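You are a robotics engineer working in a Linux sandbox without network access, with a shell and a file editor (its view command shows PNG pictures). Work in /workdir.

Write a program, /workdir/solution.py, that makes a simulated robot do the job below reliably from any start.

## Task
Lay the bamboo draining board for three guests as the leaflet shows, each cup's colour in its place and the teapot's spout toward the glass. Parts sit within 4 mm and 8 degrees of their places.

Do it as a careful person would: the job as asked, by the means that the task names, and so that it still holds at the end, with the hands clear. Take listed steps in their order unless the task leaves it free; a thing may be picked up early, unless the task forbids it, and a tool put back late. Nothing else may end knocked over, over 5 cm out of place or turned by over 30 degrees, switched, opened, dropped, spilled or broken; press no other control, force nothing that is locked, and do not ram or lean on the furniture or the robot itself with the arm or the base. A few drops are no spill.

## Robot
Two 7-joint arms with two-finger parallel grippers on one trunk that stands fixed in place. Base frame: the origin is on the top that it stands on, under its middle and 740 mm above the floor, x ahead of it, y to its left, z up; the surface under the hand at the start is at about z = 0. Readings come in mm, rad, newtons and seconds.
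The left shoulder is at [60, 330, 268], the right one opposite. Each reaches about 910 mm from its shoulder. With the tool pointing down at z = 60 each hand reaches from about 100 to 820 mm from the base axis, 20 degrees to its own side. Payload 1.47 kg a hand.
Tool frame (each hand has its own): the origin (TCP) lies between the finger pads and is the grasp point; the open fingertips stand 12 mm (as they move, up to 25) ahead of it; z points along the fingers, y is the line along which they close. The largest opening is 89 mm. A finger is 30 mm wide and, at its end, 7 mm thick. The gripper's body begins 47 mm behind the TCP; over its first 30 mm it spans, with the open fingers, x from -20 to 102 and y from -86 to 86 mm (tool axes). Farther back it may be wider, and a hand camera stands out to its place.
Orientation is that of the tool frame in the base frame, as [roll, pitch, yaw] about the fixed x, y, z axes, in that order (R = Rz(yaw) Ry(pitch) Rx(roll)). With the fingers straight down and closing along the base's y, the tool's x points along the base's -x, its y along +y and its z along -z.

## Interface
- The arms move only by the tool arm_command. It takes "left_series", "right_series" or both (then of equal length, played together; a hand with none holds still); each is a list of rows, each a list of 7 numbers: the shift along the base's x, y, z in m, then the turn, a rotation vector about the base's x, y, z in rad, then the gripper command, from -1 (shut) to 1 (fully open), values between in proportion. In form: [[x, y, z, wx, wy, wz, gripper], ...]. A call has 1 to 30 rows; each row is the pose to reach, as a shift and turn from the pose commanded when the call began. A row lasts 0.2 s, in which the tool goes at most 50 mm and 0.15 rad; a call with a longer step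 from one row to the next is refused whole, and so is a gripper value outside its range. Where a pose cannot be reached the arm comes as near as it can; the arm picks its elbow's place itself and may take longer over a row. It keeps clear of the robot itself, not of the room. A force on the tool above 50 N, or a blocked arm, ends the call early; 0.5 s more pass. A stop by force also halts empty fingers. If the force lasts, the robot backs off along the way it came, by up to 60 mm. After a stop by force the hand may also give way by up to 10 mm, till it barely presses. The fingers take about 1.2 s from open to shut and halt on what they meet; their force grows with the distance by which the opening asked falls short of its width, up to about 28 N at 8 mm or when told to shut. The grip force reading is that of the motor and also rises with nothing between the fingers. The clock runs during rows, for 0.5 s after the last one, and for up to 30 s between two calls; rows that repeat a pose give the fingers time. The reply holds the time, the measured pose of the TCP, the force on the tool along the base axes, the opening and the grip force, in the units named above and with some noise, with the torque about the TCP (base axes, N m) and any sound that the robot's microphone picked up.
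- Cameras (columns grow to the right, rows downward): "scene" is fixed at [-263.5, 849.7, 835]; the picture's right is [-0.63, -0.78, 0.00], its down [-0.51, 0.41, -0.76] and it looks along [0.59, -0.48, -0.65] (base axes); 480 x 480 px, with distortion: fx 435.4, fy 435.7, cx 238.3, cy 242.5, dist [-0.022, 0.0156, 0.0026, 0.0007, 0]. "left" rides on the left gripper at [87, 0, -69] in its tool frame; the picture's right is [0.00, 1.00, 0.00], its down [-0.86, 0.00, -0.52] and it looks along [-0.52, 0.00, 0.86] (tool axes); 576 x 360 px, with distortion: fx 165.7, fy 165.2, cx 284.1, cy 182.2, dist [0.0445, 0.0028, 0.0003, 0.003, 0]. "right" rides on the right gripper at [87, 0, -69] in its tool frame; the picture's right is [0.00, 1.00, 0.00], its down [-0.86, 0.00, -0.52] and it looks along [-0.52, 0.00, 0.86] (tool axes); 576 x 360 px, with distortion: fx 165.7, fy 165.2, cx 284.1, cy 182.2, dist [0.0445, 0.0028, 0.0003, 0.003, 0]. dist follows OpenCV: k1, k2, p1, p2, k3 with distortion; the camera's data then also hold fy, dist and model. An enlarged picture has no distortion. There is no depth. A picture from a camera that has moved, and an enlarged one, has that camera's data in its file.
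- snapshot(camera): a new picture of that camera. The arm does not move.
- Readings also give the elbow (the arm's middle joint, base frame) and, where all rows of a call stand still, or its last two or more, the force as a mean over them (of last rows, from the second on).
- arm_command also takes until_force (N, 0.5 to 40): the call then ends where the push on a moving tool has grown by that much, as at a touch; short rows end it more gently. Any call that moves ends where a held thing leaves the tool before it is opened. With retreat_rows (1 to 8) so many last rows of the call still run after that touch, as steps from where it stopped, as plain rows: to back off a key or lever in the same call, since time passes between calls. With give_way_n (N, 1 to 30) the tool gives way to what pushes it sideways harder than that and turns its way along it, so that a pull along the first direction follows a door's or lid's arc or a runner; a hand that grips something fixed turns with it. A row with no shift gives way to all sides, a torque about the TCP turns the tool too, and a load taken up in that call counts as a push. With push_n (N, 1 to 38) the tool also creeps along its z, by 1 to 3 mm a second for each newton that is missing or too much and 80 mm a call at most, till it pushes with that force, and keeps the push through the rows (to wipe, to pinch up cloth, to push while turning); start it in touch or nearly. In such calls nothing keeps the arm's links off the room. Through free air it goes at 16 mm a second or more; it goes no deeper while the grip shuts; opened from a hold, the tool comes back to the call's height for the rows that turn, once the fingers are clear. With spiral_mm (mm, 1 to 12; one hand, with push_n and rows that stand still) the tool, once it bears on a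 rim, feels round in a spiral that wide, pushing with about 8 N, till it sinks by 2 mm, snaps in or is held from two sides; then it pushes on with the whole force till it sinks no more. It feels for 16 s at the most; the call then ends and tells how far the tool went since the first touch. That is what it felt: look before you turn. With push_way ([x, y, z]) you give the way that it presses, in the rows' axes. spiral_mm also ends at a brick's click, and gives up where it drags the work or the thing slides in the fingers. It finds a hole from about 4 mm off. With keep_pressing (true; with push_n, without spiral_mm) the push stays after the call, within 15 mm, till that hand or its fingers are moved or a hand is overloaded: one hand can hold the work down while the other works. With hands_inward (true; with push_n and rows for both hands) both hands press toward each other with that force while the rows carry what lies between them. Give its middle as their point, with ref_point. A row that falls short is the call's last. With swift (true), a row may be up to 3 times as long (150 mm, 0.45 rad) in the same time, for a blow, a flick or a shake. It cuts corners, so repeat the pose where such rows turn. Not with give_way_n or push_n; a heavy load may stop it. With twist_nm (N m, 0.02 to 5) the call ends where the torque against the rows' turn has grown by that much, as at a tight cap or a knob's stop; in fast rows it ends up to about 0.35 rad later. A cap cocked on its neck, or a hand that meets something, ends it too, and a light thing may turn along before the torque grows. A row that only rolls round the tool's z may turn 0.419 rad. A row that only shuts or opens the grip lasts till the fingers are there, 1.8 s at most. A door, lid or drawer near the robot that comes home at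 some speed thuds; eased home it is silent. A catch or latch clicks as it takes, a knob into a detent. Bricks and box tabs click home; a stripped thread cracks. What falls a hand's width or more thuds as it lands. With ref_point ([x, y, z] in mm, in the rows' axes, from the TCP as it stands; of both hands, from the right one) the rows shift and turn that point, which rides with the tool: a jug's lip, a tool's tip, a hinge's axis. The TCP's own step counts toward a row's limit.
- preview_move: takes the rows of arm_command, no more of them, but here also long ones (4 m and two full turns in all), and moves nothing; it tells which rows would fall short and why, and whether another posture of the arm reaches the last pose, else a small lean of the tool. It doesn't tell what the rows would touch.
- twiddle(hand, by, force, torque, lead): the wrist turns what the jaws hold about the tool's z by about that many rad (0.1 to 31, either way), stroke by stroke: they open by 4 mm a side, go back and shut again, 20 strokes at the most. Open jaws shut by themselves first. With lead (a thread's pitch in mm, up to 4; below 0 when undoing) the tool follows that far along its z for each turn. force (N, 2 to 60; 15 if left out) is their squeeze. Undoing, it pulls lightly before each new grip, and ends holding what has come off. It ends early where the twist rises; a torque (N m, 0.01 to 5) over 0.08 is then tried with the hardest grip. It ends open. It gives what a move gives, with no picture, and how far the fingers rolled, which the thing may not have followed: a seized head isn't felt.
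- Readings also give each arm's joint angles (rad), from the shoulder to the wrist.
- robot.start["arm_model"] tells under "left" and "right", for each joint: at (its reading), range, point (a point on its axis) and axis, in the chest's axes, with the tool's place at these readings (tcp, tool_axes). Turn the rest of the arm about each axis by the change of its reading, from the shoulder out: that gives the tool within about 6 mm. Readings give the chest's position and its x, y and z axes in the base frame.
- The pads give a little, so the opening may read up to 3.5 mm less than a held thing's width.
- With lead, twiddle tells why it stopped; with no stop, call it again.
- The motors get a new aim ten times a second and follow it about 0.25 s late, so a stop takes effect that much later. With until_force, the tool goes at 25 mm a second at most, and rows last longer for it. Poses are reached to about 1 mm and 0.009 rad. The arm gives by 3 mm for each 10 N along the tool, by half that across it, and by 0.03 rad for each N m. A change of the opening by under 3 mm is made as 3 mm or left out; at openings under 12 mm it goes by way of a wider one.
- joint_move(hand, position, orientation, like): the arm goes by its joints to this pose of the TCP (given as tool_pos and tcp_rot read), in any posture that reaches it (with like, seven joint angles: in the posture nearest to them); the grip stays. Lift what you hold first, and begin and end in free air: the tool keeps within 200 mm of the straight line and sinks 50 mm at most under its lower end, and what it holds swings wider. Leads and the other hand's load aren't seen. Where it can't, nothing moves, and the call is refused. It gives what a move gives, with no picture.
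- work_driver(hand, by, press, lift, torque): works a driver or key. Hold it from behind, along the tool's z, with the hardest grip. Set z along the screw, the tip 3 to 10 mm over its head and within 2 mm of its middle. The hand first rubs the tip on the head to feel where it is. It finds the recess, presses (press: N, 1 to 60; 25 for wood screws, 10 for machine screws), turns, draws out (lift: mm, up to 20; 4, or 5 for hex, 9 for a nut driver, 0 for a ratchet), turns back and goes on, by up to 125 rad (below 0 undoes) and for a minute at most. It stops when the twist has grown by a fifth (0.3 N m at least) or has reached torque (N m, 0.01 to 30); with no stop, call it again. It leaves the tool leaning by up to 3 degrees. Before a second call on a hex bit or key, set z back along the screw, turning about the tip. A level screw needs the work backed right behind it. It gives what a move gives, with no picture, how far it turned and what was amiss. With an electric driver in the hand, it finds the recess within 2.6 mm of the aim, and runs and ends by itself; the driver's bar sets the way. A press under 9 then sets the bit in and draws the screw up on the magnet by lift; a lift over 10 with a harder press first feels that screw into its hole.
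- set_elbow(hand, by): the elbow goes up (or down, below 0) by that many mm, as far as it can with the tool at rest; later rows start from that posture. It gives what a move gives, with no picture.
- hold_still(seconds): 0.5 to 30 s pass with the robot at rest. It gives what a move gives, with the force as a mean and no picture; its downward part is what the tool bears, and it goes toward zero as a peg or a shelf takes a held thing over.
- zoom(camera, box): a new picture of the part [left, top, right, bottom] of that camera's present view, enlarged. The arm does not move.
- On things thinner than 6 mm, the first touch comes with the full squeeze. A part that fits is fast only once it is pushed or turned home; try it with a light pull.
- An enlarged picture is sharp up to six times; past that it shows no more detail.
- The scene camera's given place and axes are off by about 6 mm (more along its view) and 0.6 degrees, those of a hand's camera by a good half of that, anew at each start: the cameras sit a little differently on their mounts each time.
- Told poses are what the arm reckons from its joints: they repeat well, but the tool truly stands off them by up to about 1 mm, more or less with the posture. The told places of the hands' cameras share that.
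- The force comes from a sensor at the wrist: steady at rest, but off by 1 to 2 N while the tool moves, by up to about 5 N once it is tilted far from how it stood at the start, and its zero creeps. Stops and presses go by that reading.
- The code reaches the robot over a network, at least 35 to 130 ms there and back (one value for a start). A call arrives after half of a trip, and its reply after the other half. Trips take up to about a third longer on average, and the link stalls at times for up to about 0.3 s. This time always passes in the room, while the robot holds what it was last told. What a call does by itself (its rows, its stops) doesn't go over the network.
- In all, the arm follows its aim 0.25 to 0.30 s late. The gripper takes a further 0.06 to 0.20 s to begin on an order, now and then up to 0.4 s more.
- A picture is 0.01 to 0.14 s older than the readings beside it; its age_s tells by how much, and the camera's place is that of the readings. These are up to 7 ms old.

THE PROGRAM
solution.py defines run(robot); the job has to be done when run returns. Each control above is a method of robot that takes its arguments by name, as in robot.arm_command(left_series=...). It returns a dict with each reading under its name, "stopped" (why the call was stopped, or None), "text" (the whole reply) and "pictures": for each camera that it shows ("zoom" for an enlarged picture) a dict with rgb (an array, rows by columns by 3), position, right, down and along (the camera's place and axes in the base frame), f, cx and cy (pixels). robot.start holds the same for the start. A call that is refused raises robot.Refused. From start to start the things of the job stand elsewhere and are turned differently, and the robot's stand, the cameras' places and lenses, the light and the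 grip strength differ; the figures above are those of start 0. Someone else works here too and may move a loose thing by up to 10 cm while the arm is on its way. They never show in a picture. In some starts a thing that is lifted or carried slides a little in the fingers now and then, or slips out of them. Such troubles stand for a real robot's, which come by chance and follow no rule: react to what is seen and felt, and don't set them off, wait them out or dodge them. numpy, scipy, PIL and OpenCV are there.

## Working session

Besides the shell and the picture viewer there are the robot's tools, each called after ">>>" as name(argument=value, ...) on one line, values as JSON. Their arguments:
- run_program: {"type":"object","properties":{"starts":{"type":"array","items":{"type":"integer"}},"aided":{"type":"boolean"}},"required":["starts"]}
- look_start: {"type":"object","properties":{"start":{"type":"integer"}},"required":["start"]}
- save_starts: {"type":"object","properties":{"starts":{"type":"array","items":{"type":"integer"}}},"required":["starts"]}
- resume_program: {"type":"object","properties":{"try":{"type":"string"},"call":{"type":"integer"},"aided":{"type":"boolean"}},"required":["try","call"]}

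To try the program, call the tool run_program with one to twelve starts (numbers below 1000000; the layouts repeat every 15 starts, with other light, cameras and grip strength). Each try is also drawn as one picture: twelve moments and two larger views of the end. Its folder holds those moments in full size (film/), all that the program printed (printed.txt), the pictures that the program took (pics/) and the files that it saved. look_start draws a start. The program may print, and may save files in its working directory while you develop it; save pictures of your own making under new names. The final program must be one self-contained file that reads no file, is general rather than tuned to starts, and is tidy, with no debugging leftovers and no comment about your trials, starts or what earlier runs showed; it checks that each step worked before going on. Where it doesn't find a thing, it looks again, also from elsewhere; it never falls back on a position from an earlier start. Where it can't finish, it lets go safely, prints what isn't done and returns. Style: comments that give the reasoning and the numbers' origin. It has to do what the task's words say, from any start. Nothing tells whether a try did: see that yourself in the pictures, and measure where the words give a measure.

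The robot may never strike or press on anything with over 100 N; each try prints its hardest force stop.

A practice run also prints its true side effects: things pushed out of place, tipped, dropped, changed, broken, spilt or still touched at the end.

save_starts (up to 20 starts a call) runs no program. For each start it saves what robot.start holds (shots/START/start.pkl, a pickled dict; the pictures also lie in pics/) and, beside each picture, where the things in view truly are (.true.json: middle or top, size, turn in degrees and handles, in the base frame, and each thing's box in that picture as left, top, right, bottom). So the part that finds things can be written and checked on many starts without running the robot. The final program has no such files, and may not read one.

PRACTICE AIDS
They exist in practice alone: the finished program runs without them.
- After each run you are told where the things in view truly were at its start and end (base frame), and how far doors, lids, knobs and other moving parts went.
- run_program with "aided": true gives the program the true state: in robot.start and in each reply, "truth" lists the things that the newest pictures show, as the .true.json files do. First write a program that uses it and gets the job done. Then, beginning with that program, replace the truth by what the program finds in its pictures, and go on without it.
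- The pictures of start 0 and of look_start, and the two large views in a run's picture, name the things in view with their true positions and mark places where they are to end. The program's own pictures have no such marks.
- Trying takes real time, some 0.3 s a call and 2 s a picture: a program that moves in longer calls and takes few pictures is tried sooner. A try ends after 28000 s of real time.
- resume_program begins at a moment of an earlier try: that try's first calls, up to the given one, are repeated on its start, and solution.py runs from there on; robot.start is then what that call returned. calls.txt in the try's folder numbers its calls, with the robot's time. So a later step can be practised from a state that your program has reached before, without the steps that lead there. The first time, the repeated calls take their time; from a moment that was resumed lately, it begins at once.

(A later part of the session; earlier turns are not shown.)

View /tmp/m.png

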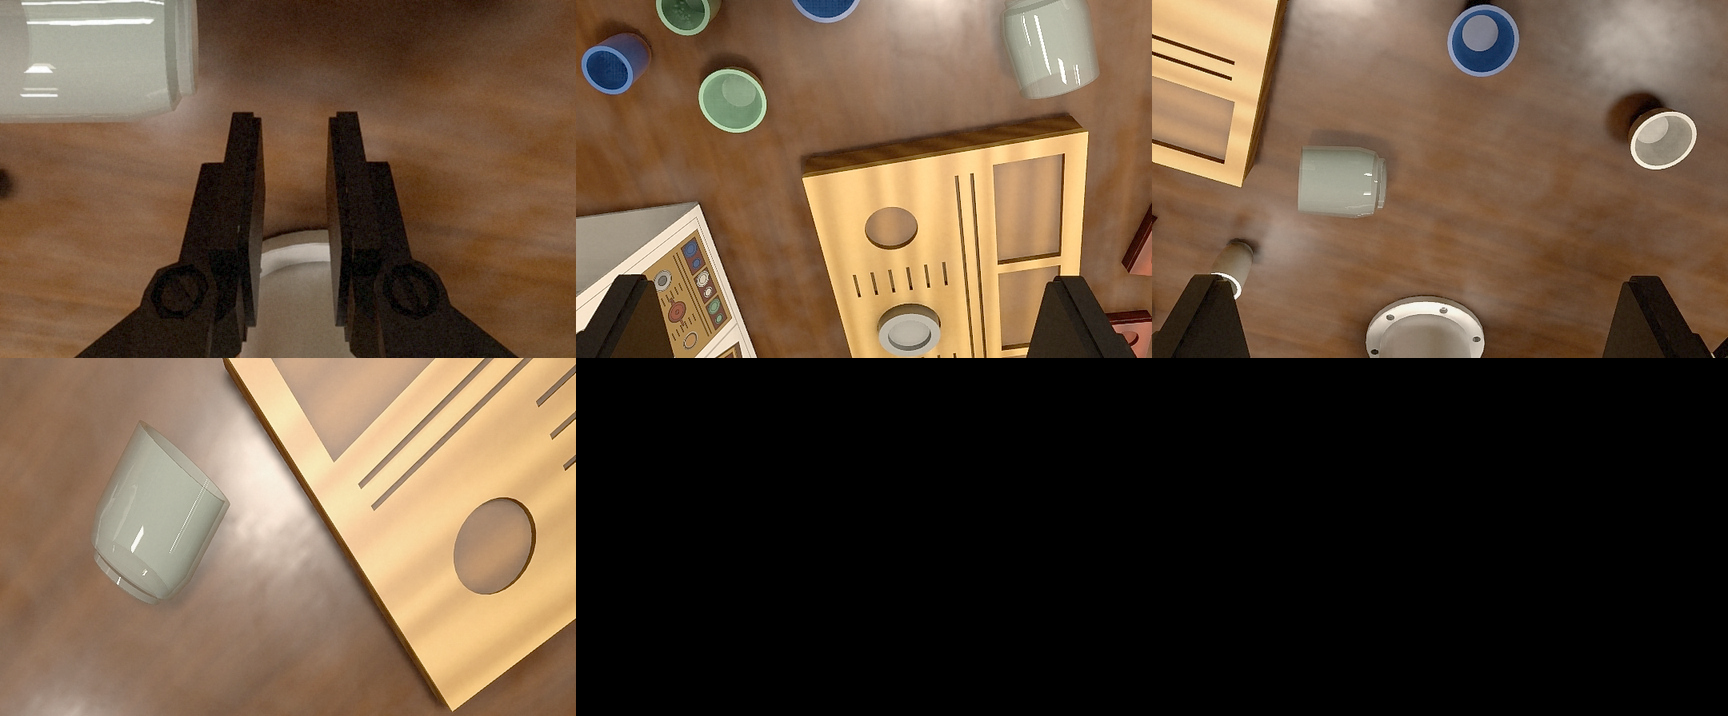

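```bash
cd /workdir && ls && wc -l src/*.py && cat build.sh && cat src/10_geometry.py src/20_shapes.py
```

```text
build.sh
dev
lg.sh
log.txt
mont.py
pics
runs
shots
solution.py
src
start0
tab.py
   94 src/10_geometry.py
  135 src/20_shapes.py
  289 src/30_vision.py
  203 src/40_arm.py
  176 src/50_scene.py
  175 src/60_planner.py
  420 src/70_job.py
 1492 total
#!/bin/sh
# build.sh        -> dev build with logging;  build.sh final -> clean build
cd /workdir
if [ "$1" = final ]; then cat src/*.py | grep -v '#D$' > solution.py; else cat src/*.py dev/hooks.py $1 > solution.py; fi
python3 -c "import ast;ast.parse(open('solution.py').read())"
import itertools
from dataclasses import dataclass
from functools import cache, cached_property

import cv2
import numpy as np
from scipy import fft, ndimage
from scipy.spatial.transform import Rotation

# ---------------------------------------------------------------------------
# Geometry.  Lengths are in mm, angles in rad, poses are 4 x 4 matrices.
# ---------------------------------------------------------------------------

UP = np.array([0.0, 0.0, 1.0])


def pose_of(position=(0, 0, 0), turn=(0, 0, 0)):
    pose = np.eye(4)
    pose[:3, :3] = Rotation.from_rotvec(turn).as_matrix()
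    pose[:3, 3] = position
    return pose


def upright(x, y, z=0.0, yaw=0.0):
    return pose_of((x, y, z), (0, 0, yaw))


def apply(pose, points):
    return np.asarray(points, float) @ pose[:3, :3].T + pose[:3, 3]


def inverse(pose):
    return np.linalg.inv(pose)


def nudged(pose, step):
    """The pose shifted by step[:3] and turned about its own origin by step[3:]."""
    moved = pose_of(pose[:3, 3] + step[:3], step[3:])
    moved[:3, :3] = moved[:3, :3] @ pose[:3, :3]
    return moved


def yaw_of(pose):
    return np.arctan2(pose[1, 0], pose[0, 0])


def tilt_of(pose):
    return np.arccos(np.clip(pose[2, 2], -1, 1))


def levelled(pose):
    return upright(*pose[:3, 3], yaw_of(pose))


def apart(a, b):
    """Distance between two poses as seen from above."""
    return np.hypot(*(a[:2, 3] - b[:2, 3]))


def wrap(angle, period=2 * np.pi):
    return (angle + period / 2) % period - period / 2


def corners(box):
    """The eight corners of a box given as (x0, x1, y0, y1, z0, z1)."""
    return np.array(list(itertools.product(box[0:2], box[2:4], box[4:6])), float)


# An outline is an array with one row for each edge point: its place, its
# tangent, and +1 / -1 / 0 for a brighter left side / right side / either.

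def circle(radius, z, centre=(0, 0), bright=0, spacing=2.0):
    angle = np.linspace(0, 2 * np.pi, max(16, int(2 * np.pi * radius / spacing)), endpoint=False)
    cos, sin, one = np.cos(angle), np.sin(angle), np.ones_like(angle)
    return np.c_[centre[0] + radius * cos, centre[1] + radius * sin, z * one, -sin, cos, 0 * one, bright * one]


def segment(start, end, bright=0, spacing=2.0):
    start, end = np.array(start, float), np.array(end, float)
    length = np.linalg.norm(end - start)
    count = max(1, int(length / spacing))
    points = start + np.outer((np.arange(count) + 0.5) / count, end - start)
    return np.c_[points, np.tile((end - start) / length, (count, 1)), np.full(count, bright)]


def rectangle(length, width, z, centre=(0, 0), bright=0, spacing=2.0):
    ends = [(centre[0] + i * length / 2, centre[1] + j * width / 2, z)
            for i, j in ((-1, -1), (1, -1), (1, 1), (-1, 1), (-1, -1))]
    return np.vstack([segment(a, b, bright, spacing) for a, b in zip(ends, ends[1:])])


def carried(pose, outline):
    return np.c_[apply(pose, outline[:, :3]), outline[:, 3:6] @ pose[:3, :3].T, outline[:, 6]]



# ---------------------------------------------------------------------------
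# The things of the job.  Their sizes are measured from close pictures; each
# has its origin in the middle of its foot, and z up.
# ---------------------------------------------------------------------------

@dataclass
class Shape:
    edges: np.ndarray        # its sharp edges; those level with the first are the ones searched for
    body: list               # blocks that enclose it: (x, y, half length, half width, rounding, top, slant toward y)
    width: float = 0.0       # between the pads
    tips: float = 0.0        # how high over its foot the fingertips go
    period: float = 0.0      # the turn after which it looks the same; 0 if it is round
    grain: float = 1.0       # of the grid on which it is searched for
    skirt: np.ndarray = None  # edges at the foot of a wall, which show only from their right side
    tubes: np.ndarray = None  # an outline of centre lines, with a radius in the last column

    @property
    def height(self):
        return max(block[5] for block in self.body)

    @property
    def radius(self):
        return max(np.hypot(abs(x) + length, abs(y) + width) + rounding for x, y, length, width, rounding, *_ in self.body)

    @cached_property
    def hulls(self):
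        """For each block, points round its bottom and its top."""
        ring = circle(1.0, 0.0)[:, :2] @ pose_of(turn=(0, 0, 0.01))[:2, :2]
        return [np.array([(u, v + slant * z, z) for u, v in (x, y) + np.sign(ring) * (length, width) + rounding * ring
                          for z in (0, top)]) for x, y, length, width, rounding, top, slant in self.body]

    def turned_like(self, pose, other):
        """Of the poses in which it looks the same, the one that is turned most nearly like the other."""
        turn = yaw_of(inverse(pose) @ other)
        return pose @ upright(0, 0, 0, turn - wrap(turn, self.period) if self.period else turn)

    def tube_outline(self, pose, eye):
        """Round tubes have no edges; their sides lie square to the line of sight."""
        lines = carried(pose, self.tubes)
        side = np.cross(lines[:, 3:6], lines[:, :3] - eye)
        side *= lines[:, 6:] / np.linalg.norm(side, axis=1, keepdims=True)
        outline = np.vstack([np.c_[lines[:, :3] + sign * side, lines[:, 3:6], np.zeros(len(lines))] for sign in (-1, 1)])
        # Behind the belly they are hidden, and before it they are clay on clay.
        sight = outline[:, :3] - eye
        miss = np.linalg.norm(np.cross(sight, apply(pose, BELLY) - eye), axis=1) / np.linalg.norm(sight, axis=1)
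        return outline[miss > self.width / 2 + 3]

    def outline_from(self, pose, eye):
        outlines = [carried(pose, self.edges)]
        if self.skirt is not None:
            skirt = carried(pose, self.skirt)
            sight = eye - skirt[:, :3]
            facing = (np.cross(skirt[:, 3:6], pose[:3, 2]) * sight).sum(axis=1) / np.linalg.norm(sight, axis=1)
            outlines.append(skirt[facing > 0.15])
        if self.tubes is not None:
            outlines.append(self.tube_outline(pose, eye))
        return np.vstack(outlines)


def drum(radius, top, x=0.0, y=0.0):
    return x, y, 0.0, 0.0, radius, top, 0.0


def slab(length, width, top, x=0.0, y=0.0, slant=0.0):
    return x, y, length / 2, width / 2, 0.0, top, slant


def rim(outer, inner, z):
    return np.vstack([circle(outer, z, spacing=1.5), circle(inner, z, spacing=1.5)])


def tube(joints):
    """A centre line through these (x, z, radius) in the teapot's middle plane."""
    return np.vstack([np.c_[line[:, :6], np.linspace(a[2], b[2], len(line))]
                      for a, b in zip(joints, joints[1:])
                      for line in [segment((a[0], 0, a[1]), (b[0], 0, b[1]), spacing=1.5)]])


BOARD_TOP, POCKET_FLOOR = 35.0, 29.0
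BELLY = (0, 0, 28)
SPOUT = [(30, 19, 6.0), (41, 26, 5.0), (46, 39, 3.9), (52, 47, 3.2)]
HANDLE = [(-40 + 12 * np.cos(angle), 29 + 12 * np.sin(angle), 2.8) for angle in np.radians(np.arange(45, 316, 15))]

# The board's x runs to the robot's right and its y away from the robot.  Its
# top is brighter than the table and than the pockets, which tells the pockets'
# rims from their floors' edges.  The drain slots are too narrow to measure by.
BOARD = Shape(np.vstack([rectangle(360, 220, BOARD_TOP, bright=1, spacing=3)]
                        + [circle(radius, BOARD_TOP, (x, 48), -1) for x, radius in ((-118, 25.2), (0, 30.2), (118, 22.2))]
                        + [rectangle(102.4, 54.4, BOARD_TOP, (x, -66), -1, 3) for x in (-113, 0, 113)]),
              [slab(360, 220, BOARD_TOP)], period=2 * np.pi, grain=3.0)

# The leaflet is an A3 sheet that leans back on a stand; its origin is the middle of its lower edge.
SHEET = [(-210, 0, 0), (210, 0, 0), (210, 134, 265), (-210, 134, 265)]
LEAFLET = Shape(np.vstack([segment(a, b, 1, 4) for a, b in zip(SHEET, SHEET[1:] + SHEET[:1])]),
                [slab(420, 196, 265, y=97, slant=134 / 265)], period=2 * np.pi, grain=3.0)

# The fingertips stop short of whatever the part is to stand in, and the pads cover its widest place.
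JAR = Shape(circle(19.3, 72.4, spacing=1.0), [drum(26, 60), drum(20, 73)], width=52, tips=30,
            skirt=np.vstack([circle(18, 61, bright=1, spacing=0.5), circle(20, 61.2, spacing=1.0)]))
REST = Shape(rim(29, 20.2, 18), [drum(29, 18)], width=58, tips=8)
GLASS = Shape(rim(26.9, 23.8, 66), [drum(29, 66)], width=58, tips=18)
TEAPOT = Shape(rim(19.9, 16.8, 50), [drum(29, 50), slab(112, 12, 50)], width=58, tips=15, period=2 * np.pi,
               tubes=np.vstack([tube(SPOUT), tube(HANDLE)]))
LID = Shape(np.vstack([circle(21, 9.2, spacing=1.0), circle(4, 29.2)]), [drum(21, 16), drum(7.5, 29)], width=14.5, tips=18)
SIEVE = Shape(rim(29.4, 26.3, 26), [drum(29.5, 26)], width=59, tips=18.5)
COASTER = Shape(np.vstack([rectangle(100, 52, 17), circle(13.7, 17, (-26, 0)), circle(13.7, 17, (26, 0))]),
                [slab(100, 52, 17)], width=52, tips=8, period=np.pi, grain=1.5)
AROMA_CUP = Shape(rim(16.5, 13.4, 50), [drum(16.5, 50)], width=33, tips=26)
TASTING_CUP = Shape(rim(24.5, 21.4, 31), [drum(24.5, 31)], width=49, tips=18)

# The robot's own stand: both arms' columns, and the camera pole with its drum and plate.
STAND = Shape(np.zeros((0, 7)), [drum(62, 340, 60, 330), drum(62, 340, 60, -330), drum(52, 75, -5),
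                                 slab(202, 60, 112, -29), drum(25, 900, -10)])
# The table is 1400 by 850 mm, with the board near its middle and a wall at its left end.
TABLE_HALF, TABLE_FRONT = 690.0, 760.0
WALL = Shape(np.zeros((0, 7)), [slab(3000, 100, 2000, y=50)])

# The guests' colours from the left, as log(green / red) and log(blue / green) inside a cup.
# A colour cast moves these by up to 0.2, under half of the way from one to another.
TINTS = {"green": (0.4, -0.38), "white": (0.0, -0.1), "blue": (0.58, 0.63)}

# The leaflet's steps in their order: the part, its shape, what it stands on,
# its foot's place on that, and how deep it sinks in there.  The teapot's x is
# its spout, and the glass lies toward the board's +x.
STEPS = ([("leaf jar", JAR, "board", (-118, 48, POCKET_FLOOR), 6),
          ("pot rest", REST, "board", (0, 48, POCKET_FLOOR), 6),
          ("glass", GLASS, "board", (118, 48, POCKET_FLOOR), 6),
          ("teapot", TEAPOT, "pot rest", (0, 0, 12.5), 5.5),
          ("sieve", SIEVE, "glass", (0, 0, 50), 16),
          ("lid", LID, "teapot", (0, 0, 43), 7)]
         + [(f"{guest} cups' coaster", COASTER, "board", (113 * (k - 1), -66, POCKET_FLOOR), 6) for k, guest in enumerate(TINTS)]
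         + [(f"{guest} aroma cup", AROMA_CUP, f"{guest} cups' coaster", (-26, 0, 12), 5) for guest in TINTS]
         + [(f"{guest} tasting cup", TASTING_CUP, f"{guest} cups' coaster", (26, 0, 12), 5) for guest in TINTS])
```

```bash
cd /workdir && cat src/30_vision.py
```

```text
# ---------------------------------------------------------------------------
# Seeing.  Everything is found by its edges: they hold under any light.
# ---------------------------------------------------------------------------

def camera_pose(picture):
    axes = np.array([picture["right"], picture["down"], picture["along"]]).T
    return pose_of(picture["position"], Rotation.from_matrix(axes).as_rotvec())


def slopes(image, blur):
    smooth = cv2.GaussianBlur(image, (0, 0), blur)
    return cv2.Sobel(smooth, cv2.CV_32F, 1, 0, scale=1 / 8), cv2.Sobel(smooth, cv2.CV_32F, 0, 1, scale=1 / 8)


def faint_slope(squares):
    """The slope at which an edge counts half.  Most pixels show plain surfaces, so the median is the grain's."""
    return 0.5 + 2.5 * np.sqrt(np.median(squares))


class View:
    """An enlarged (and so undistorted) picture of a hand camera."""

    def __init__(self, picture, tool, opening, mount):
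        self.rgb = picture["rgb"]
        self.tool, self.told = tool, camera_pose(picture)
        self.camera = self.told @ mount
        self.f, self.centre = picture["f"], np.array([picture["cx"], picture["cy"]])
        gx, gy = slopes(self.rgb.astype(np.float32), 1.0)
        self.faint = faint_slope((gx ** 2 + gy ** 2).sum(axis=2))
        # Kept as hundredths in 16 bits, since a survey holds many pictures at once.
        self.slopes = [np.round(100 * g).astype(np.int16) for g in (gx, gy)]
        self.free = np.zeros(self.rgb.shape[:2], np.uint8)
        self.free[3:-3, 3:-3] = 1
        for box in finger_boxes(opening) + HAND_BOXES[:1]:
            self.hide(self.free, apply(tool, corners(box)))

    @property
    def eye(self):
        return self.camera[:3, 3]

    def project(self, points):
        """Pixels and depths of points of the base frame."""
        local = (points - self.eye) @ self.camera[:3, :3]
        depth = local[..., 2]
        return self.centre + self.f * local[..., :2] / np.maximum(depth, 1e-3)[..., None], depth

    def hide(self, mask, points):
        """Clear the part of the mask that the hull of these points covers."""
        pixels, depth = self.project(points)
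        if (depth > 5).sum() > 2:
            hull = cv2.convexHull(np.round(pixels[depth > 5]).astype(np.int32))
            cv2.fillConvexPoly(mask, hull, 0)
            cv2.polylines(mask, [hull], True, 0, 7)

    def behind(self, hulls):
        """The same view, less what the given bodies hide."""
        other = object.__new__(View)
        other.__dict__.update(self.__dict__, free=self.free.copy())
        for hull in hulls:
            other.hide(other.free, hull)
        return other

    def shows(self, points):
        pixels, depth = self.project(points)
        height, width = self.free.shape
        column = np.clip(np.round(pixels[..., 0]), 0, width - 1).astype(int)
        row = np.clip(np.round(pixels[..., 1]), 0, height - 1).astype(int)
        return (depth > 10) & (self.free[row, column] > 0)

    def across(self, outline, offsets):
        """The colour slopes across and along an outline, at these pixel offsets to its side."""
        pixels = self.project(outline[:, :3])[0]
        along = self.project(outline[:, :3] + 0.1 * outline[:, 3:6])[0] - pixels
        along /= np.linalg.norm(along, axis=1, keepdims=True) + 1e-12
        left = np.c_[along[:, 1], -along[:, 0]]
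        spots = (pixels[:, None] + offsets[None, :, None] * left[:, None]).astype(np.float32)
        gx, gy = (cv2.remap(g, spots[..., 0], spots[..., 1], cv2.INTER_LINEAR) / 100 for g in self.slopes)
        return (gx * left[:, None, :1] + gy * left[:, None, 1:],
                gx * along[:, None, :1] + gy * along[:, None, 1:], left)

    def probe(self, outline, reach):
        """For each edge point in sight, the picture's nearest edge within reach (mm).

        Gives the points, how their pixels move across the edge as they move,
        the pixel offsets to the edges found, and weights.
        """
        outline = outline[self.shows(outline[:, :3])]
        if len(outline) == 0:
            return np.zeros((0, 3)), np.zeros((0, 3)), np.zeros(0), np.zeros(0)
        pixels, depth = self.project(outline[:, :3])
        span = np.clip(reach * self.f / depth, 1.5, 60)
        offsets = np.arange(-np.ceil(span.max()) - 1, np.ceil(span.max()) + 2)
        slope, _, left = self.across(outline, offsets)
        size = np.linalg.norm(slope, axis=2)
        inner = size[:, 1:-1]
        peak = (inner >= size[:, :-2]) & (inner > size[:, 2:]) & (np.abs(offsets[1:-1]) <= span[:, None])
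        peak &= slope[:, 1:-1].sum(axis=2) * outline[:, 6:] >= 0
        best = (inner * peak * np.exp(-(offsets[1:-1] / span[:, None]) ** 2)).argmax(axis=1)
        rows = np.arange(len(outline))
        before, at, after = (size[rows, best + k] for k in range(3))
        found = peak[rows, best]
        offset = offsets[best + 1] + found * 0.5 * (before - after) / np.minimum(before - 2 * at + after, -1e-9)
        ray = (pixels - self.centre) / self.f
        rate = (self.f / depth)[:, None] * np.c_[left, -(left * ray).sum(axis=1)] @ self.camera[:3, :3].T
        return outline[:, :3], rate, offset * found, found * at ** 2 / (at ** 2 + self.faint ** 2)

    def agreement(self, outline):
        """For each edge point in sight: near 1 on an edge of its direction, near 0 by chance."""
        outline = outline[self.shows(outline[:, :3])]
        if len(outline) == 0:
            return np.zeros(0)
        across, along, _ = self.across(outline, np.array([-0.5, 0.0, 0.5]))
        across, along = (across ** 2).sum(axis=(1, 2)), (along ** 2).sum(axis=(1, 2))
        return (across - along) / (across + along + 3 * self.faint ** 2)

    def from_above(self, grid):
        """The edges on a level grid of points, and how much this picture counts at each.

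        An edge is a complex number of up to unit size at twice its normal's
        angle, which makes it the same whichever side is the brighter.
        """
        step = grid[0, 1, 0] - grid[0, 0, 0]
        pixels, depth = self.project(grid)
        rise = self.eye[2] - grid[0, 0, 2]
        # Pixels to a grid step, in the direction that perspective shortens most.
        detail = step * self.f * rise / np.maximum(depth * np.linalg.norm(grid - self.eye, axis=2), 1)
        weight = ndimage.minimum_filter(self.shows(grid), 5) * np.clip(1.4 * detail - 0.4, 0, 1)
        if not weight.any():
            return 0.0, 0.0
        image = cv2.GaussianBlur(self.rgb.astype(np.float32), (0, 0), 0.4 * np.median(detail[weight > 0]))
        gx, gy = slopes(cv2.remap(image, pixels.astype(np.float32), None, cv2.INTER_LINEAR), 0.7)
        squares = (gx ** 2 + gy ** 2).sum(axis=2)
        return weight * ((gx + 1j * gy) ** 2).sum(axis=2) / (squares + faint_slope(squares[weight > 0]) ** 2), weight


def edge_map(views, grid):
    """The mean of the pictures' edges on a level grid.  Only edges at that height agree between pictures."""
    total, weights = np.zeros(grid.shape[:2], np.complex64), np.full(grid.shape[:2], 0.3)
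    for view in views:
        shown = ndimage.binary_dilation(view.shows(grid[::12, ::12]))
        if shown.any():
            part = tuple(slice(12 * cut.start, 12 * cut.stop) for cut in ndimage.find_objects(shown.astype(int))[0])
            edges, weight = view.from_above(grid[part])
            total[part] += edges
            weights[part] += weight
    return total / weights.astype(np.float32)


def search(shape, views, area, count, floor=0.0, yaws=None):
    """The likeliest poses of a shape that stands upright on a floor, within an area (x0, x1, y0, y1)."""
    step, level = shape.grain, shape.edges[0, 2]
    edges = shape.edges[shape.edges[:, 2] == level]
    reach = np.hypot(edges[:, 0], edges[:, 1]).max()
    margin = int(reach / step) + 4
    xs, ys = (low + step * (np.arange(fft.next_fast_len(int((high - low) / step) + 2 * margin + 1)) - margin)
              for low, high in (area[:2], area[2:]))
    grid = np.stack(np.broadcast_arrays(xs, ys[:, None], floor + level), axis=2)
    spectrum = fft.fft2(edge_map(views, grid))
    if yaws is None:
        # In turns that move the farthest edge by two grid steps; a teapot's rim is round like a cup's.
        yaws = np.arange(0, shape.period, 2 * step / reach) if shape.period and shape.tubes is None else [0.0]
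    best, best_yaw = np.full(spectrum.shape, -1.0), np.zeros(spectrum.shape)
    for yaw in yaws:
        turned = carried(upright(0, 0, 0, yaw), edges)
        columns, rows = np.round(turned[:, :2] / step).astype(int).T
        template = np.zeros_like(spectrum)
        np.add.at(template, (rows, columns), -(turned[:, 3] + 1j * turned[:, 4]) ** 2)
        score = fft.ifft2(spectrum * fft.fft2(template).conj()).real
        best_yaw[score > best] = yaw
        best = np.maximum(best, score)
    best[(ys < area[2]) | (ys > area[3])] = -1
    best[:, (xs < area[0]) | (xs > area[1])] = -1
    peaks = np.argwhere((best == ndimage.maximum_filter(best, 21)) & (best > 0.05 * len(edges)))
    return [upright(xs[column], ys[row], floor, best_yaw[row, column])
            for row, column in sorted(peaks, key=lambda peak: -best[tuple(peak)])[:count]]


def robust_step(jacobian, offset, weight, spread, so_far, scale):
    """One Gauss-Newton step that disregards offsets well over scale (pixels).

    spread tells how far each unknown is likely to lie from its first guess,
    and so_far how far it has gone already.
    """
    step, trust = np.zeros(len(spread)), weight
    for _ in range(6):
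        weighted = jacobian.T * trust
        step = np.linalg.solve(weighted @ jacobian + np.diag(1 / spread ** 2),
                               weighted @ offset - so_far / spread ** 2)
        trust = weight / (1 + ((offset - jacobian @ step) / scale) ** 2) ** 2
    return step


def rigid_jacobian(points, rate, origin):
    return np.c_[rate, np.cross(points - origin, rate)]


def fit(shape, pose, views, spread, reaches=(2.5, 1.5, 1.0, 0.6)):
    """The pose, near the given one, at which a shape's edges lie on those of the pictures."""
    spread, so_far = np.maximum(spread * (1, 1, 1, 1, 1, shape.period > 0), 1e-6), np.zeros(6)
    for reach in reaches:
        points, rate, offset, weight = (np.concatenate(column) for column in zip(
            *(view.probe(shape.outline_from(pose, view.eye), reach) for view in views)))
        if weight.sum() < 5:
            break
        scale = np.maximum(0.6, 0.4 * reach * np.linalg.norm(rate, axis=1))
        step = robust_step(rigid_jacobian(points, rate, pose[:3, 3]), offset, weight, spread, so_far, scale)
        pose, so_far = nudged(pose, step), so_far + step
    return pose


def support(shape, pose, views):
    """How well the pictures bear a pose out (0 to 1), and how much of the shape they show (1: all, once)."""
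    outlines = [shape.outline_from(pose, view.eye) for view in views]
    values = np.concatenate([view.agreement(outline) for view, outline in zip(views, outlines)])
    return (values.mean() if len(values) else 0.0), len(values) / len(outlines[0])


def spout_turned(shape, pose, views):
    """The teapot's pose turned so that its spout and handle lie on those of the pictures."""
    def score(turned):
        values = np.concatenate([view.agreement(shape.tube_outline(turned, view.eye)) for view in views])
        return values.sum() / (len(values) + 30)
    return max((pose @ upright(0, 0, 0, yaw) for yaw in np.radians(np.arange(0, 360, 2))), key=score)


# How far a fit may go along and about x, y and z: on its floor, at any height, or tipped as well.
FLAT = np.array([3, 3, 0, 0, 0, 0.05])
UPRIGHT = np.array([3, 3, 3, 0, 0, 0.05])
ASKEW = np.array([3, 3, 3, 0.1, 0.1, 0.05])


def best_fit(shape, guesses, views, freedom, reaches=(2.5, 1.5, 1.0, 0.6)):
    """The best pose that a fit reaches from these guesses, its support, and how much of it shows."""
    best = None, 0.0, 0.0
    for guess in guesses if views else []:
        if shape.tubes is not None:
            guess = spout_turned(shape, fit(shape, guess, views, freedom, reaches), views)
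        pose = shape.turned_like(fit(shape, guess, views, freedom, reaches), guess)
        score, seen = support(shape, pose, views)
        if best[0] is None or score > best[1]:
            best = pose, score, seen
    return best


def tipped_ways(shape, pose, eye):
    """Guesses that look alike from this eye, for a part that leans on its seat's edge or has slid in the fingers.

    A rim is 3 mm wide, so a fit from farther off than 2 mm would take one of its edges for the other.
    """
    top = pose_of((0, 0, shape.edges[0, 2]))
    sight = eye - (pose @ top)[:3, 3]
    return [nudged(pose @ top, (*(sight * rise / sight[2]), *turn, 0)) @ inverse(top) for rise in (-8, -4, 0, 4, 8)
            for turn in ((0, 0), (0.15, 0), (-0.15, 0), (0, 0.15), (0, -0.15))]


def tint_inside(shape, pose, views):
    """A cup's colour as in TINTS.  Its rim often glares white, its inside does not."""
    points = apply(pose, np.vstack([circle(share * shape.width / 2, shape.height)[:, :3] for share in (0.2, 0.4, 0.6)]))
    colours = np.vstack([view.rgb[rows, columns] for view in views
                         for columns, rows in [np.round(view.project(points[view.shows(points)])[0]).astype(int).T]])
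    colours = colours[colours.max(axis=1) < 250]
    return np.median(np.diff(np.log(colours + 10.0)), axis=0) if len(colours) else np.array(TINTS["white"])


def fit_mount(board, pose, views):
    """How a hand camera truly sits on its mount, from views of the board with the wrist turned.

    The board lies level at a known height, which gives the camera's height and
    tilt; that it must not seem to move as the wrist turns gives the rest.
    """
    # The mount is said to be off by some 4 mm and 0.35 degrees.
    spread = np.array([50, 50, 1e-6, 1e-6, 1e-6, 0.1, 4, 4, 5, 0.007, 0.007, 0.007])
    mount, so_far = np.eye(4), np.zeros(12)
    for reach in (12, 8, 6, 4, 3, 2, 1.5, 1, 0.7):
        blocks = []
        for view in views:
            view.camera = view.told @ mount
            points, rate, offset, weight = view.probe(board.outline_from(pose, view.eye), reach)
            of_camera = -rigid_jacobian(points, rate, view.eye) @ np.kron(np.eye(2), view.told[:3, :3])
            blocks.append((np.c_[rigid_jacobian(points, rate, pose[:3, 3]), of_camera], offset, weight))
        jacobian, offset, weight = (np.concatenate(column) for column in zip(*blocks))
        scale = np.maximum(0.6, 0.4 * reach * np.linalg.norm(jacobian[:, :3], axis=1))
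        step = robust_step(jacobian, offset, weight, spread, so_far, scale)
        pose, mount, so_far = nudged(pose, step[:6]), nudged(mount, step[6:]), so_far + step
    for view in views:
        view.camera = view.told @ mount
    return mount, pose
```

```bash
cd /workdir && cat src/40_arm.py src/50_scene.py
```

```text
# ---------------------------------------------------------------------------
# The arms.
# ---------------------------------------------------------------------------

FULL_OPENING = 88.9
# From robot.start["arm_model"]: the links, and where the wrist's centre lies from the TCP.
UPPER_ARM, FOREARM, WRIST_BACK, WRIST_ASIDE = 297.7, 351.2, 247.0, 76.0
ARM_SPAN = (140.0, 644.0)  # shoulder to wrist: its 134 to 649 mm less a margin
MAX_TWIST = 2.9            # the last joint ends at 3.05
LINK_RADIUS = 65.0


class Trouble(Exception):
    """A step did not work.  The job goes on from what is seen next."""


class OutOfReach(Trouble):
    pass


class NoRoom(Trouble):
    pass


def fingertip(opening):
    """How far the fingertips stand ahead of the TCP.

    They swing on 55 mm links: 12 mm when wide open, 25 mm when nearly shut.
    """
    return np.sqrt(55 ** 2 - ((opening - 17) / 2) ** 2) - 29.6


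def finger_boxes(opening):
    """Both fingers with their linkage, as boxes in the tool frame (from side views)."""
    inner, tip = opening / 2, fingertip(opening)
    one = [(-15, 15, inner, inner + 7, tip - 12, tip),
           (-15, 15, inner, inner + 15, tip - 42, tip - 12),
           (-13, 13, inner - 2, inner + 22, tip - 56, tip - 42),
           (-10, 10, inner - 8, inner + 36, tip - 68, tip - 54),
           (-10, 10, inner - 8, 57 + opening / 3, tip - 90, tip - 66)]
    return one + [(x0, x1, -y1, -y0, z0, z1) for x0, x1, y0, y1, z0, z1 in one]


# The gripper's body in two steps, the block on its back, the camera, its bracket and the wrist.
HAND_BOXES = [(-26, 26, -52, 52, -85, -47), (-38, 38, -52, 52, -180, -85), (-57, -33, -17, 17, -127, -85),
              (66, 102, -22, 22, -90, -47), (38, 90, -12, 12, -135, -75), (-48, 48, -48, 48, -300, -180)]


@cache
def hand_points(opening):
    """Points at most 14 mm apart all over the hand, in the tool frame."""
    points = []
    for box in finger_boxes(opening) + HAND_BOXES:
        low, high = np.array(box[::2]), np.array(box[1::2])
        grid = np.array(list(itertools.product(*(np.linspace(a, b, int((b - a) / 14) + 2) for a, b in zip(low, high)))))
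        points.append(grid[((grid == low) | (grid == high)).any(axis=1)])
    return np.vstack(points)


def tool_pose(position, heading, lean=0.0):
    """The tool pointing down, its camera looking along heading.

    lean tips it about the line along which the fingers close, so the pads stay
    upright; above 0 it brings the camera's side down.
    """
    return upright(*position, heading) @ pose_of(turn=(0, np.pi - lean, 0))


def raised(pose, by):
    return upright(0, 0, by) @ pose


class Arm:
    """One arm with its gripper and camera.

    A stance is (radius, azimuth, height, twist, lean) about the arm's own
    column; twist is 0 with the camera on the far side.  With the elbow on top
    each of these is close to one joint's work, so a move by the joints passes
    through blends of the two stances.
    """

    def __init__(self, robot, side):
        self.robot, self.side = robot, side
        self.outward = 1 if side == "left" else -1
        start = robot.start
        self.shoulder = np.array(start["arm_model"][side]["point"][0]) + start["chest position"]
        self.lens = start["pictures"][side]
        self.mount = np.eye(4)
        self.read(start)
        self.aim, self.asked = self.pose, self.opening
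        self.camera_on_tool = inverse(self.pose) @ camera_pose(self.lens)

    def read(self, reply):
        self.pose = pose_of(reply[self.side + "_tool_pos"],
                            Rotation.from_euler("xyz", reply[self.side + "_tcp_rot"]).as_rotvec())
        self.opening = reply[self.side + "_grip_width"]
        self.stopped = reply["stopped"]
        self.time, self.reply = reply["time_s"], reply  #D

    def stance_of(self, tool):
        x, y = tool[:2, 3] - self.shoulder[:2]
        azimuth = np.arctan2(y, x)
        twist = wrap(np.arctan2(-tool[0, 1], tool[1, 1]) - azimuth - np.pi)
        return np.array([np.hypot(x, y), azimuth, tool[2, 3], twist, np.arctan2(-tool[2, 0], -tool[2, 2])])

    def tool_at(self, stance):
        radius, azimuth, height, twist, lean = stance
        x, y = self.shoulder[:2] + radius * np.array([np.cos(azimuth), np.sin(azimuth)])
        return tool_pose((x, y, height), azimuth + np.pi + twist, lean)

    def wrist_at(self, tool):
        behind = apply(tool, (0, 0, -WRIST_BACK))
        home = (self.shoulder - behind) * (1, 1, 0)
        home -= tool[:3, 2] * (home @ tool[:3, 2])
        return behind + WRIST_ASIDE * home / np.linalg.norm(home)

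    def slack(self, tool):
        """How far the wrist is inside its reach at this pose; below 0 if it is outside."""
        span = np.linalg.norm(self.wrist_at(tool) - self.shoulder)
        return min(span - ARM_SPAN[0], ARM_SPAN[1] - span)

    def link_points(self, tool):
        """The elbow and the forearm's middle, for a pose within reach."""
        wrist = self.wrist_at(tool)
        span = np.linalg.norm(wrist - self.shoulder)
        ahead = (wrist - self.shoulder) / span
        outward = (tool[:3, 3] - self.shoulder) * (1, 1, 0)
        over = np.cross(np.cross(outward, UP), ahead)
        along = (span ** 2 + UPPER_ARM ** 2 - FOREARM ** 2) / (2 * span)
        elbow = self.shoulder + along * ahead + np.sqrt(UPPER_ARM ** 2 - along ** 2) * over / np.linalg.norm(over)
        return np.array([elbow, (elbow + wrist) / 2])

    def arrive(self, reply, tool):
        """Take a move's readings; tells whether it ran to its end."""
        self.read(reply)
        # Poses are reached to about 1 mm; after a stop or a shortfall the robot counts from where it is.
        arrived = self.stopped is None and np.linalg.norm(self.pose[:3, 3] - tool[:3, 3]) < 4
        self.aim = tool if arrived else self.pose
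        return arrived

    def swing(self, tool):
        """Go by the joints, to the posture with the elbow on top: rows would let it drift sideways."""
        _, azimuth, _, twist, _ = self.stance_of(tool)
        # The right arm is the left one's mirror image, so its joints count the other way.
        like = [-self.outward * azimuth, 0.0, 0.0, 2.0, 0.0, 1.2, self.outward * twist]
        try:
            reply = self.robot.joint_move(hand=self.side, position=tool[:3, 3].tolist(), like=[float(angle) for angle in like],
                                          orientation=Rotation.from_matrix(tool[:3, :3]).as_euler("xyz").tolist())
        except self.robot.Refused:
            raise OutOfReach(f"the {self.side} arm finds no way") from None
        if not self.arrive(reply, tool):
            raise Trouble(f"the {self.side} arm stopped on its way")

    def rows(self, tool, step):
        """A straight way to this pose, in rows of at most step (mm) and 0.1 rad."""
        shift = tool[:3, 3] - self.aim[:3, 3]
        turn = Rotation.from_matrix(tool[:3, :3] @ self.aim[:3, :3].T).as_rotvec()
        count = min(30, 1 + int(max(np.linalg.norm(shift) / step, np.linalg.norm(turn) / 0.1)))
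        grip = float(np.clip(2 * self.asked / FULL_OPENING - 1, -1, 1))
        return {self.side + "_series": [[*(shift * k / count / 1000).tolist(), *(turn * k / count).tolist(), grip]
                                        for k in range(1, count + 1)]}

    def reaches(self, tool):
        return "every row is in reach" in self.robot.preview_move(**self.rows(tool, 45))["text"]

    def slide(self, tool, step=40.0, **options):
        """Go straight to a pose; tells whether the hand got there."""
        return self.arrive(self.robot.arm_command(**self.rows(tool, step), **options), tool)

    def grip(self, opening):
        self.asked = opening
        if abs(opening - self.opening) > 1:
            self.slide(self.aim)

    def zoom(self, box):
        picture = self.robot.zoom(camera=self.side, box=[int(round(side)) for side in box])["pictures"]["zoom"]
        return View(picture, self.pose, self.opening, self.mount)

    def look_wide(self, times):
        """The picture's upper two thirds (the hand fills the rest), in parts enlarged so many times."""
        height, width = np.array(self.lens["rgb"].shape[:2]) / times
        return [self.zoom([column * width, row * height, (column + 1) * width, (row + 1) * height])
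                for row in range(int(np.ceil(times * 2 / 3))) for column in range(times)]

    def look_at(self, points):
        """A list of one picture, enlarged just enough to hold these points; empty if they are out of sight."""
        local = apply(inverse(self.pose @ self.camera_on_tool @ self.mount), points)
        local = local[local[:, 2] > 10]
        if len(local) == 0:
            return []
        ray = np.clip(local[:, :2] / local[:, 2:], -2, 2)
        ray *= 1 + self.lens["dist"][0] * (ray ** 2).sum(axis=1, keepdims=True)
        pixels = ray * self.lens["f"] + (self.lens["cx"], self.lens["cy"])
        size = np.array(self.lens["rgb"].shape[1::-1], float)
        # The gripper's body fills the lowest sixth of the picture.
        low, high = np.maximum(pixels.min(axis=0), 0), np.minimum(pixels.max(axis=0), size * (1, 5 / 6))
        if (high - low).min() < 3:
            return []
        half = size / 2 * max(1 / 6, *((high - low) / size))
        middle = np.clip((low + high) / 2, half, size - half)
        return [self.zoom([*(middle - half), *(middle + half)])]


# ---------------------------------------------------------------------------
# What stands where.
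# ---------------------------------------------------------------------------

# Support for a pose: bare wood gives up to 0.3, a round thing of another kind
# up to 0.6, and the thing itself from 0.6 in deep shade to nearly 1.
THERE, FOUND, SURE = 0.4, 0.5, 0.8


class Thing:
    """A thing with the pose that it was last seen in, kept relative to whatever carries it."""

    def __init__(self, name, shape, pose=None, base=None, seat=None, sink=0.0):
        self.name, self.shape, self.base, self.seat, self.sink = name, shape, base, seat, sink
        self.carrier, self.offset = None, pose

    @property
    def pose(self):
        return self.offset if self.carrier is None else self.carrier.pose @ self.offset

    def put(self, pose, carrier=None):
        self.carrier, self.offset = carrier, pose if carrier is None else inverse(carrier.pose) @ pose

    def swap(self, other):
        self.carrier, self.offset, other.carrier, other.offset = other.carrier, other.offset, self.carrier, self.offset

    @property
    def goal(self):
        return self.base.pose @ self.seat

    def is_at(self, goal):
        """Seats leave 1.2 mm of play and are 5 mm deep or more, so a part on a seat's edge stands high or askew."""
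        error = inverse(goal) @ self.shape.turned_like(self.pose, goal)
        return (np.hypot(*error[:2, 3]) < 3 and error[2, 3] < 2.5
                and tilt_of(error) < np.radians(3.5) and abs(yaw_of(error)) < np.radians(5))

    @property
    def is_home(self):
        return self.base is None or (self.carrier is self.base and self.base.is_home and self.is_at(self.goal))

    @property
    def points(self):
        return apply(self.pose, np.vstack(self.shape.hulls))

    def blocks(self):
        """Its body in the base frame, as rows like those of Shape.body with the yaw added."""
        pose, rows = self.pose, []
        for (x, y, length, width, rounding, top, slant), hull in zip(self.shape.body, self.shape.hulls):
            askew = top / 2 * np.sin(tilt_of(pose))
            rows.append((*apply(pose, (x, y, top / 2))[:2], length, width, rounding + askew,
                         apply(pose, hull)[:, 2].max(), slant, yaw_of(pose)))
        return rows


def gap(points, blocks):
    """The least distance from these points to the blocks, which are solid down to the table; 100 mm at most."""
    def sideways(points, blocks):
        x, y, length, width, rounding, _, slant, yaw = blocks.T
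        dx, dy, cos, sin = points[:, :1] - x, points[:, 1:2] - y, np.cos(yaw), np.sin(yaw)
        along, across = dx * cos + dy * sin, dy * cos - dx * sin - slant * points[:, 2:]
        return np.maximum(np.hypot(np.maximum(abs(along) - length, 0), np.maximum(abs(across) - width, 0)) - rounding, 0)

    middle = points.mean(axis=0, keepdims=True)
    near = blocks[sideways(middle, blocks)[0] < np.linalg.norm(points - middle, axis=1).max() + 100]
    return np.hypot(sideways(points, near), np.maximum(points[:, 2:] - near[:, 5], 0)).min(initial=100.0)


def around(pose, reach):
    x, y = pose[:2, 3]
    return x - reach, x + reach, y - reach, y + reach


class Scene:
    def __init__(self):
        self.stand, self.wall = Thing("stand", STAND, np.eye(4)), Thing("wall", WALL)
        self.board, self.leaflet = Thing("board", BOARD), Thing("leaflet", LEAFLET)
        named = {"board": self.board}
        for name, shape, base, place, sink in STEPS:
            named[name] = Thing(name, shape, None, named[base], upright(*place), sink)
        self.parts = [named[step[0]] for step in STEPS]
        self.table = None

    def lay_out(self, board):
        self.board.put(board)
        y = board[1, 3]
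        self.wall.put(upright(0, y + TABLE_HALF))
        self.table = (0, TABLE_FRONT, y - TABLE_HALF + 20, y + TABLE_HALF - 20)

    def known(self, *but):
        return [thing for thing in (self.stand, self.wall, self.board, self.leaflet, *self.parts)
                if thing.offset is not None and thing not in but]

    def blocks(self, *but):
        return np.array([row for thing in self.known(*but) for row in thing.blocks()])

    def lost(self):
        return [part for part in self.parts if part.offset is None]

    def loose(self):
        return [part for part in self.parts if part.offset is not None and part.carrier is None]

    def forget(self, thing):
        """Whatever stood on it is no longer known either."""
        for part in self.parts:
            if part.carrier is thing:
                self.forget(part)
        thing.put(None)

    def unhidden(self, thing, views):
        """These views, less what other things hide of this one: only what stands higher than its edges can."""
        level = apply(thing.pose, thing.shape.edges[:, :3])[:, 2].min()
        hulls = [apply(other.pose, hull) for other in self.known(thing, self.wall) for hull in other.shape.hulls]
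        hulls = [np.maximum(hull, (-np.inf, -np.inf, level)) for hull in hulls if hull[:, 2].max() > level + 1]
        return [view.behind(hulls) for view in views]

    def measure(self, thing, views, reach, freedom):
        """The best pose within reach (mm) of where a thing is thought to be, its support, and how much of it shows."""
        if not views:
            return thing.pose, 0.0, 0.0
        shape, guess = thing.shape, thing.pose
        views = self.unhidden(thing, views)
        best = best_fit(shape, [guess], views, freedom)
        if best[1] < SURE and best[2] > 0:
            guesses = search(shape, views, around(guess, reach), 2, guess[2, 3])
            guesses = [shape.turned_like(pose, guess) for pose in guesses]
            if freedom is ASKEW:
                guesses += [tipped for pose in (guess, *guesses[:1]) for tipped in tipped_ways(shape, pose, views[0].eye)]
            other = best_fit(shape, guesses, views, freedom)
            # A sliver of an outline fits anywhere, so another pose must show enough and be clearly better.
            if other[1] > best[1] + 0.08 and other[2] > min(0.3, best[2]):
                best = other
        log("   measure", dump("measure", views, name=thing.name, guess=guess, result=best, freedom=freedom, held=isinstance(thing.carrier, Arm)), thing.name, "moved", (best[0] - guess)[:3, 3], "tilt", np.degrees(tilt_of(best[0])), "yaw", np.degrees(wrap(yaw_of(best[0]) - yaw_of(guess))), "sup", best[1], "seen", best[2], true_error(thing, best[0]))  #D
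        return best

    def find(self, things, views, area):
        """Give poses to these lost parts: the best borne out among those that stand clear of all else."""
        board, candidates = self.board, []
        for shape in {id(thing.shape): thing.shape for thing in things}.values():
            for floor in (0.0, BOARD_TOP):
                for pose in search(shape, views, area, 3 + 2 * sum(thing.shape is shape for thing in things), floor):
                    if (gap(pose[None, :3, 3] * (1, 1, 0), np.array(board.blocks())) == 0) == (floor > 0):
                        near = [view for view in views if view.shows(apply(pose, shape.edges[::8, :3])).any()]
                        pose, score, seen = best_fit(shape, [pose], near, FLAT)
                        if score > FOUND and seen > 0.5:
                            # A longer outline is less likely to match by chance, or to match a part of something else.
                            candidates.append((score * np.sqrt(len(shape.edges)), shape, pose))
        for _, shape, pose in sorted(candidates, key=lambda candidate: -candidate[0]):
            wanted = [thing for thing in things if thing.shape is shape and thing.offset is None]
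            core = apply(pose, np.vstack([shape.hulls[0] * 0.7, (0, 0, 0)]) + UP)
            if wanted and gap(core, self.blocks()) > 0:
                wanted[0].put(pose)
        for shape in (AROMA_CUP, TASTING_CUP):
            self.sort_by_colour([thing for thing in things if thing.shape is shape], views)
        log("   find", dump("find", views, area=area, names=[thing.name for thing in things], known={thing.name: thing.pose for thing in self.known()}), [(thing.name, None if thing.pose is None else thing.pose[:3, 3].round().tolist()) for thing in things])  #D

    @staticmethod
    def sort_by_colour(cups, views):
        """Share out the poses among these cups of one shape so that each gets the one of its colour."""
        found = [(cup.offset, cup.carrier, tint_inside(cup.shape, cup.pose, views)) for cup in cups if cup.offset is not None]
        order = min(itertools.permutations(cups, len(found)), key=lambda order: sum(
            np.linalg.norm(tint - TINTS[cup.name.split()[0]]) for cup, (_, _, tint) in zip(order, found)))
        for cup in cups:
            cup.put(None)
        for cup, (offset, carrier, _) in zip(order, found):
            cup.offset, cup.carrier = offset, carrier

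    def find_leaflet(self, views):
        """It stands beyond the board and faces the robot; its lower edge leads to it."""
        x, y = self.board.pose[:2, 3]
        guesses = search(LEAFLET, views, (x + 110, TABLE_FRONT, y - 300, y + 300), 3, yaws=-np.pi / 2 + np.arange(-0.5, 0.5, 0.02))
        pose, score, _ = best_fit(LEAFLET, guesses, views, FLAT * 7, (30, 20, 12, 8, 5, 3, 2))
        log("   leaflet", pose[:3, 3] if pose is not None else None, score)  #D
        if score > THERE:
            self.leaflet.put(pose)
```

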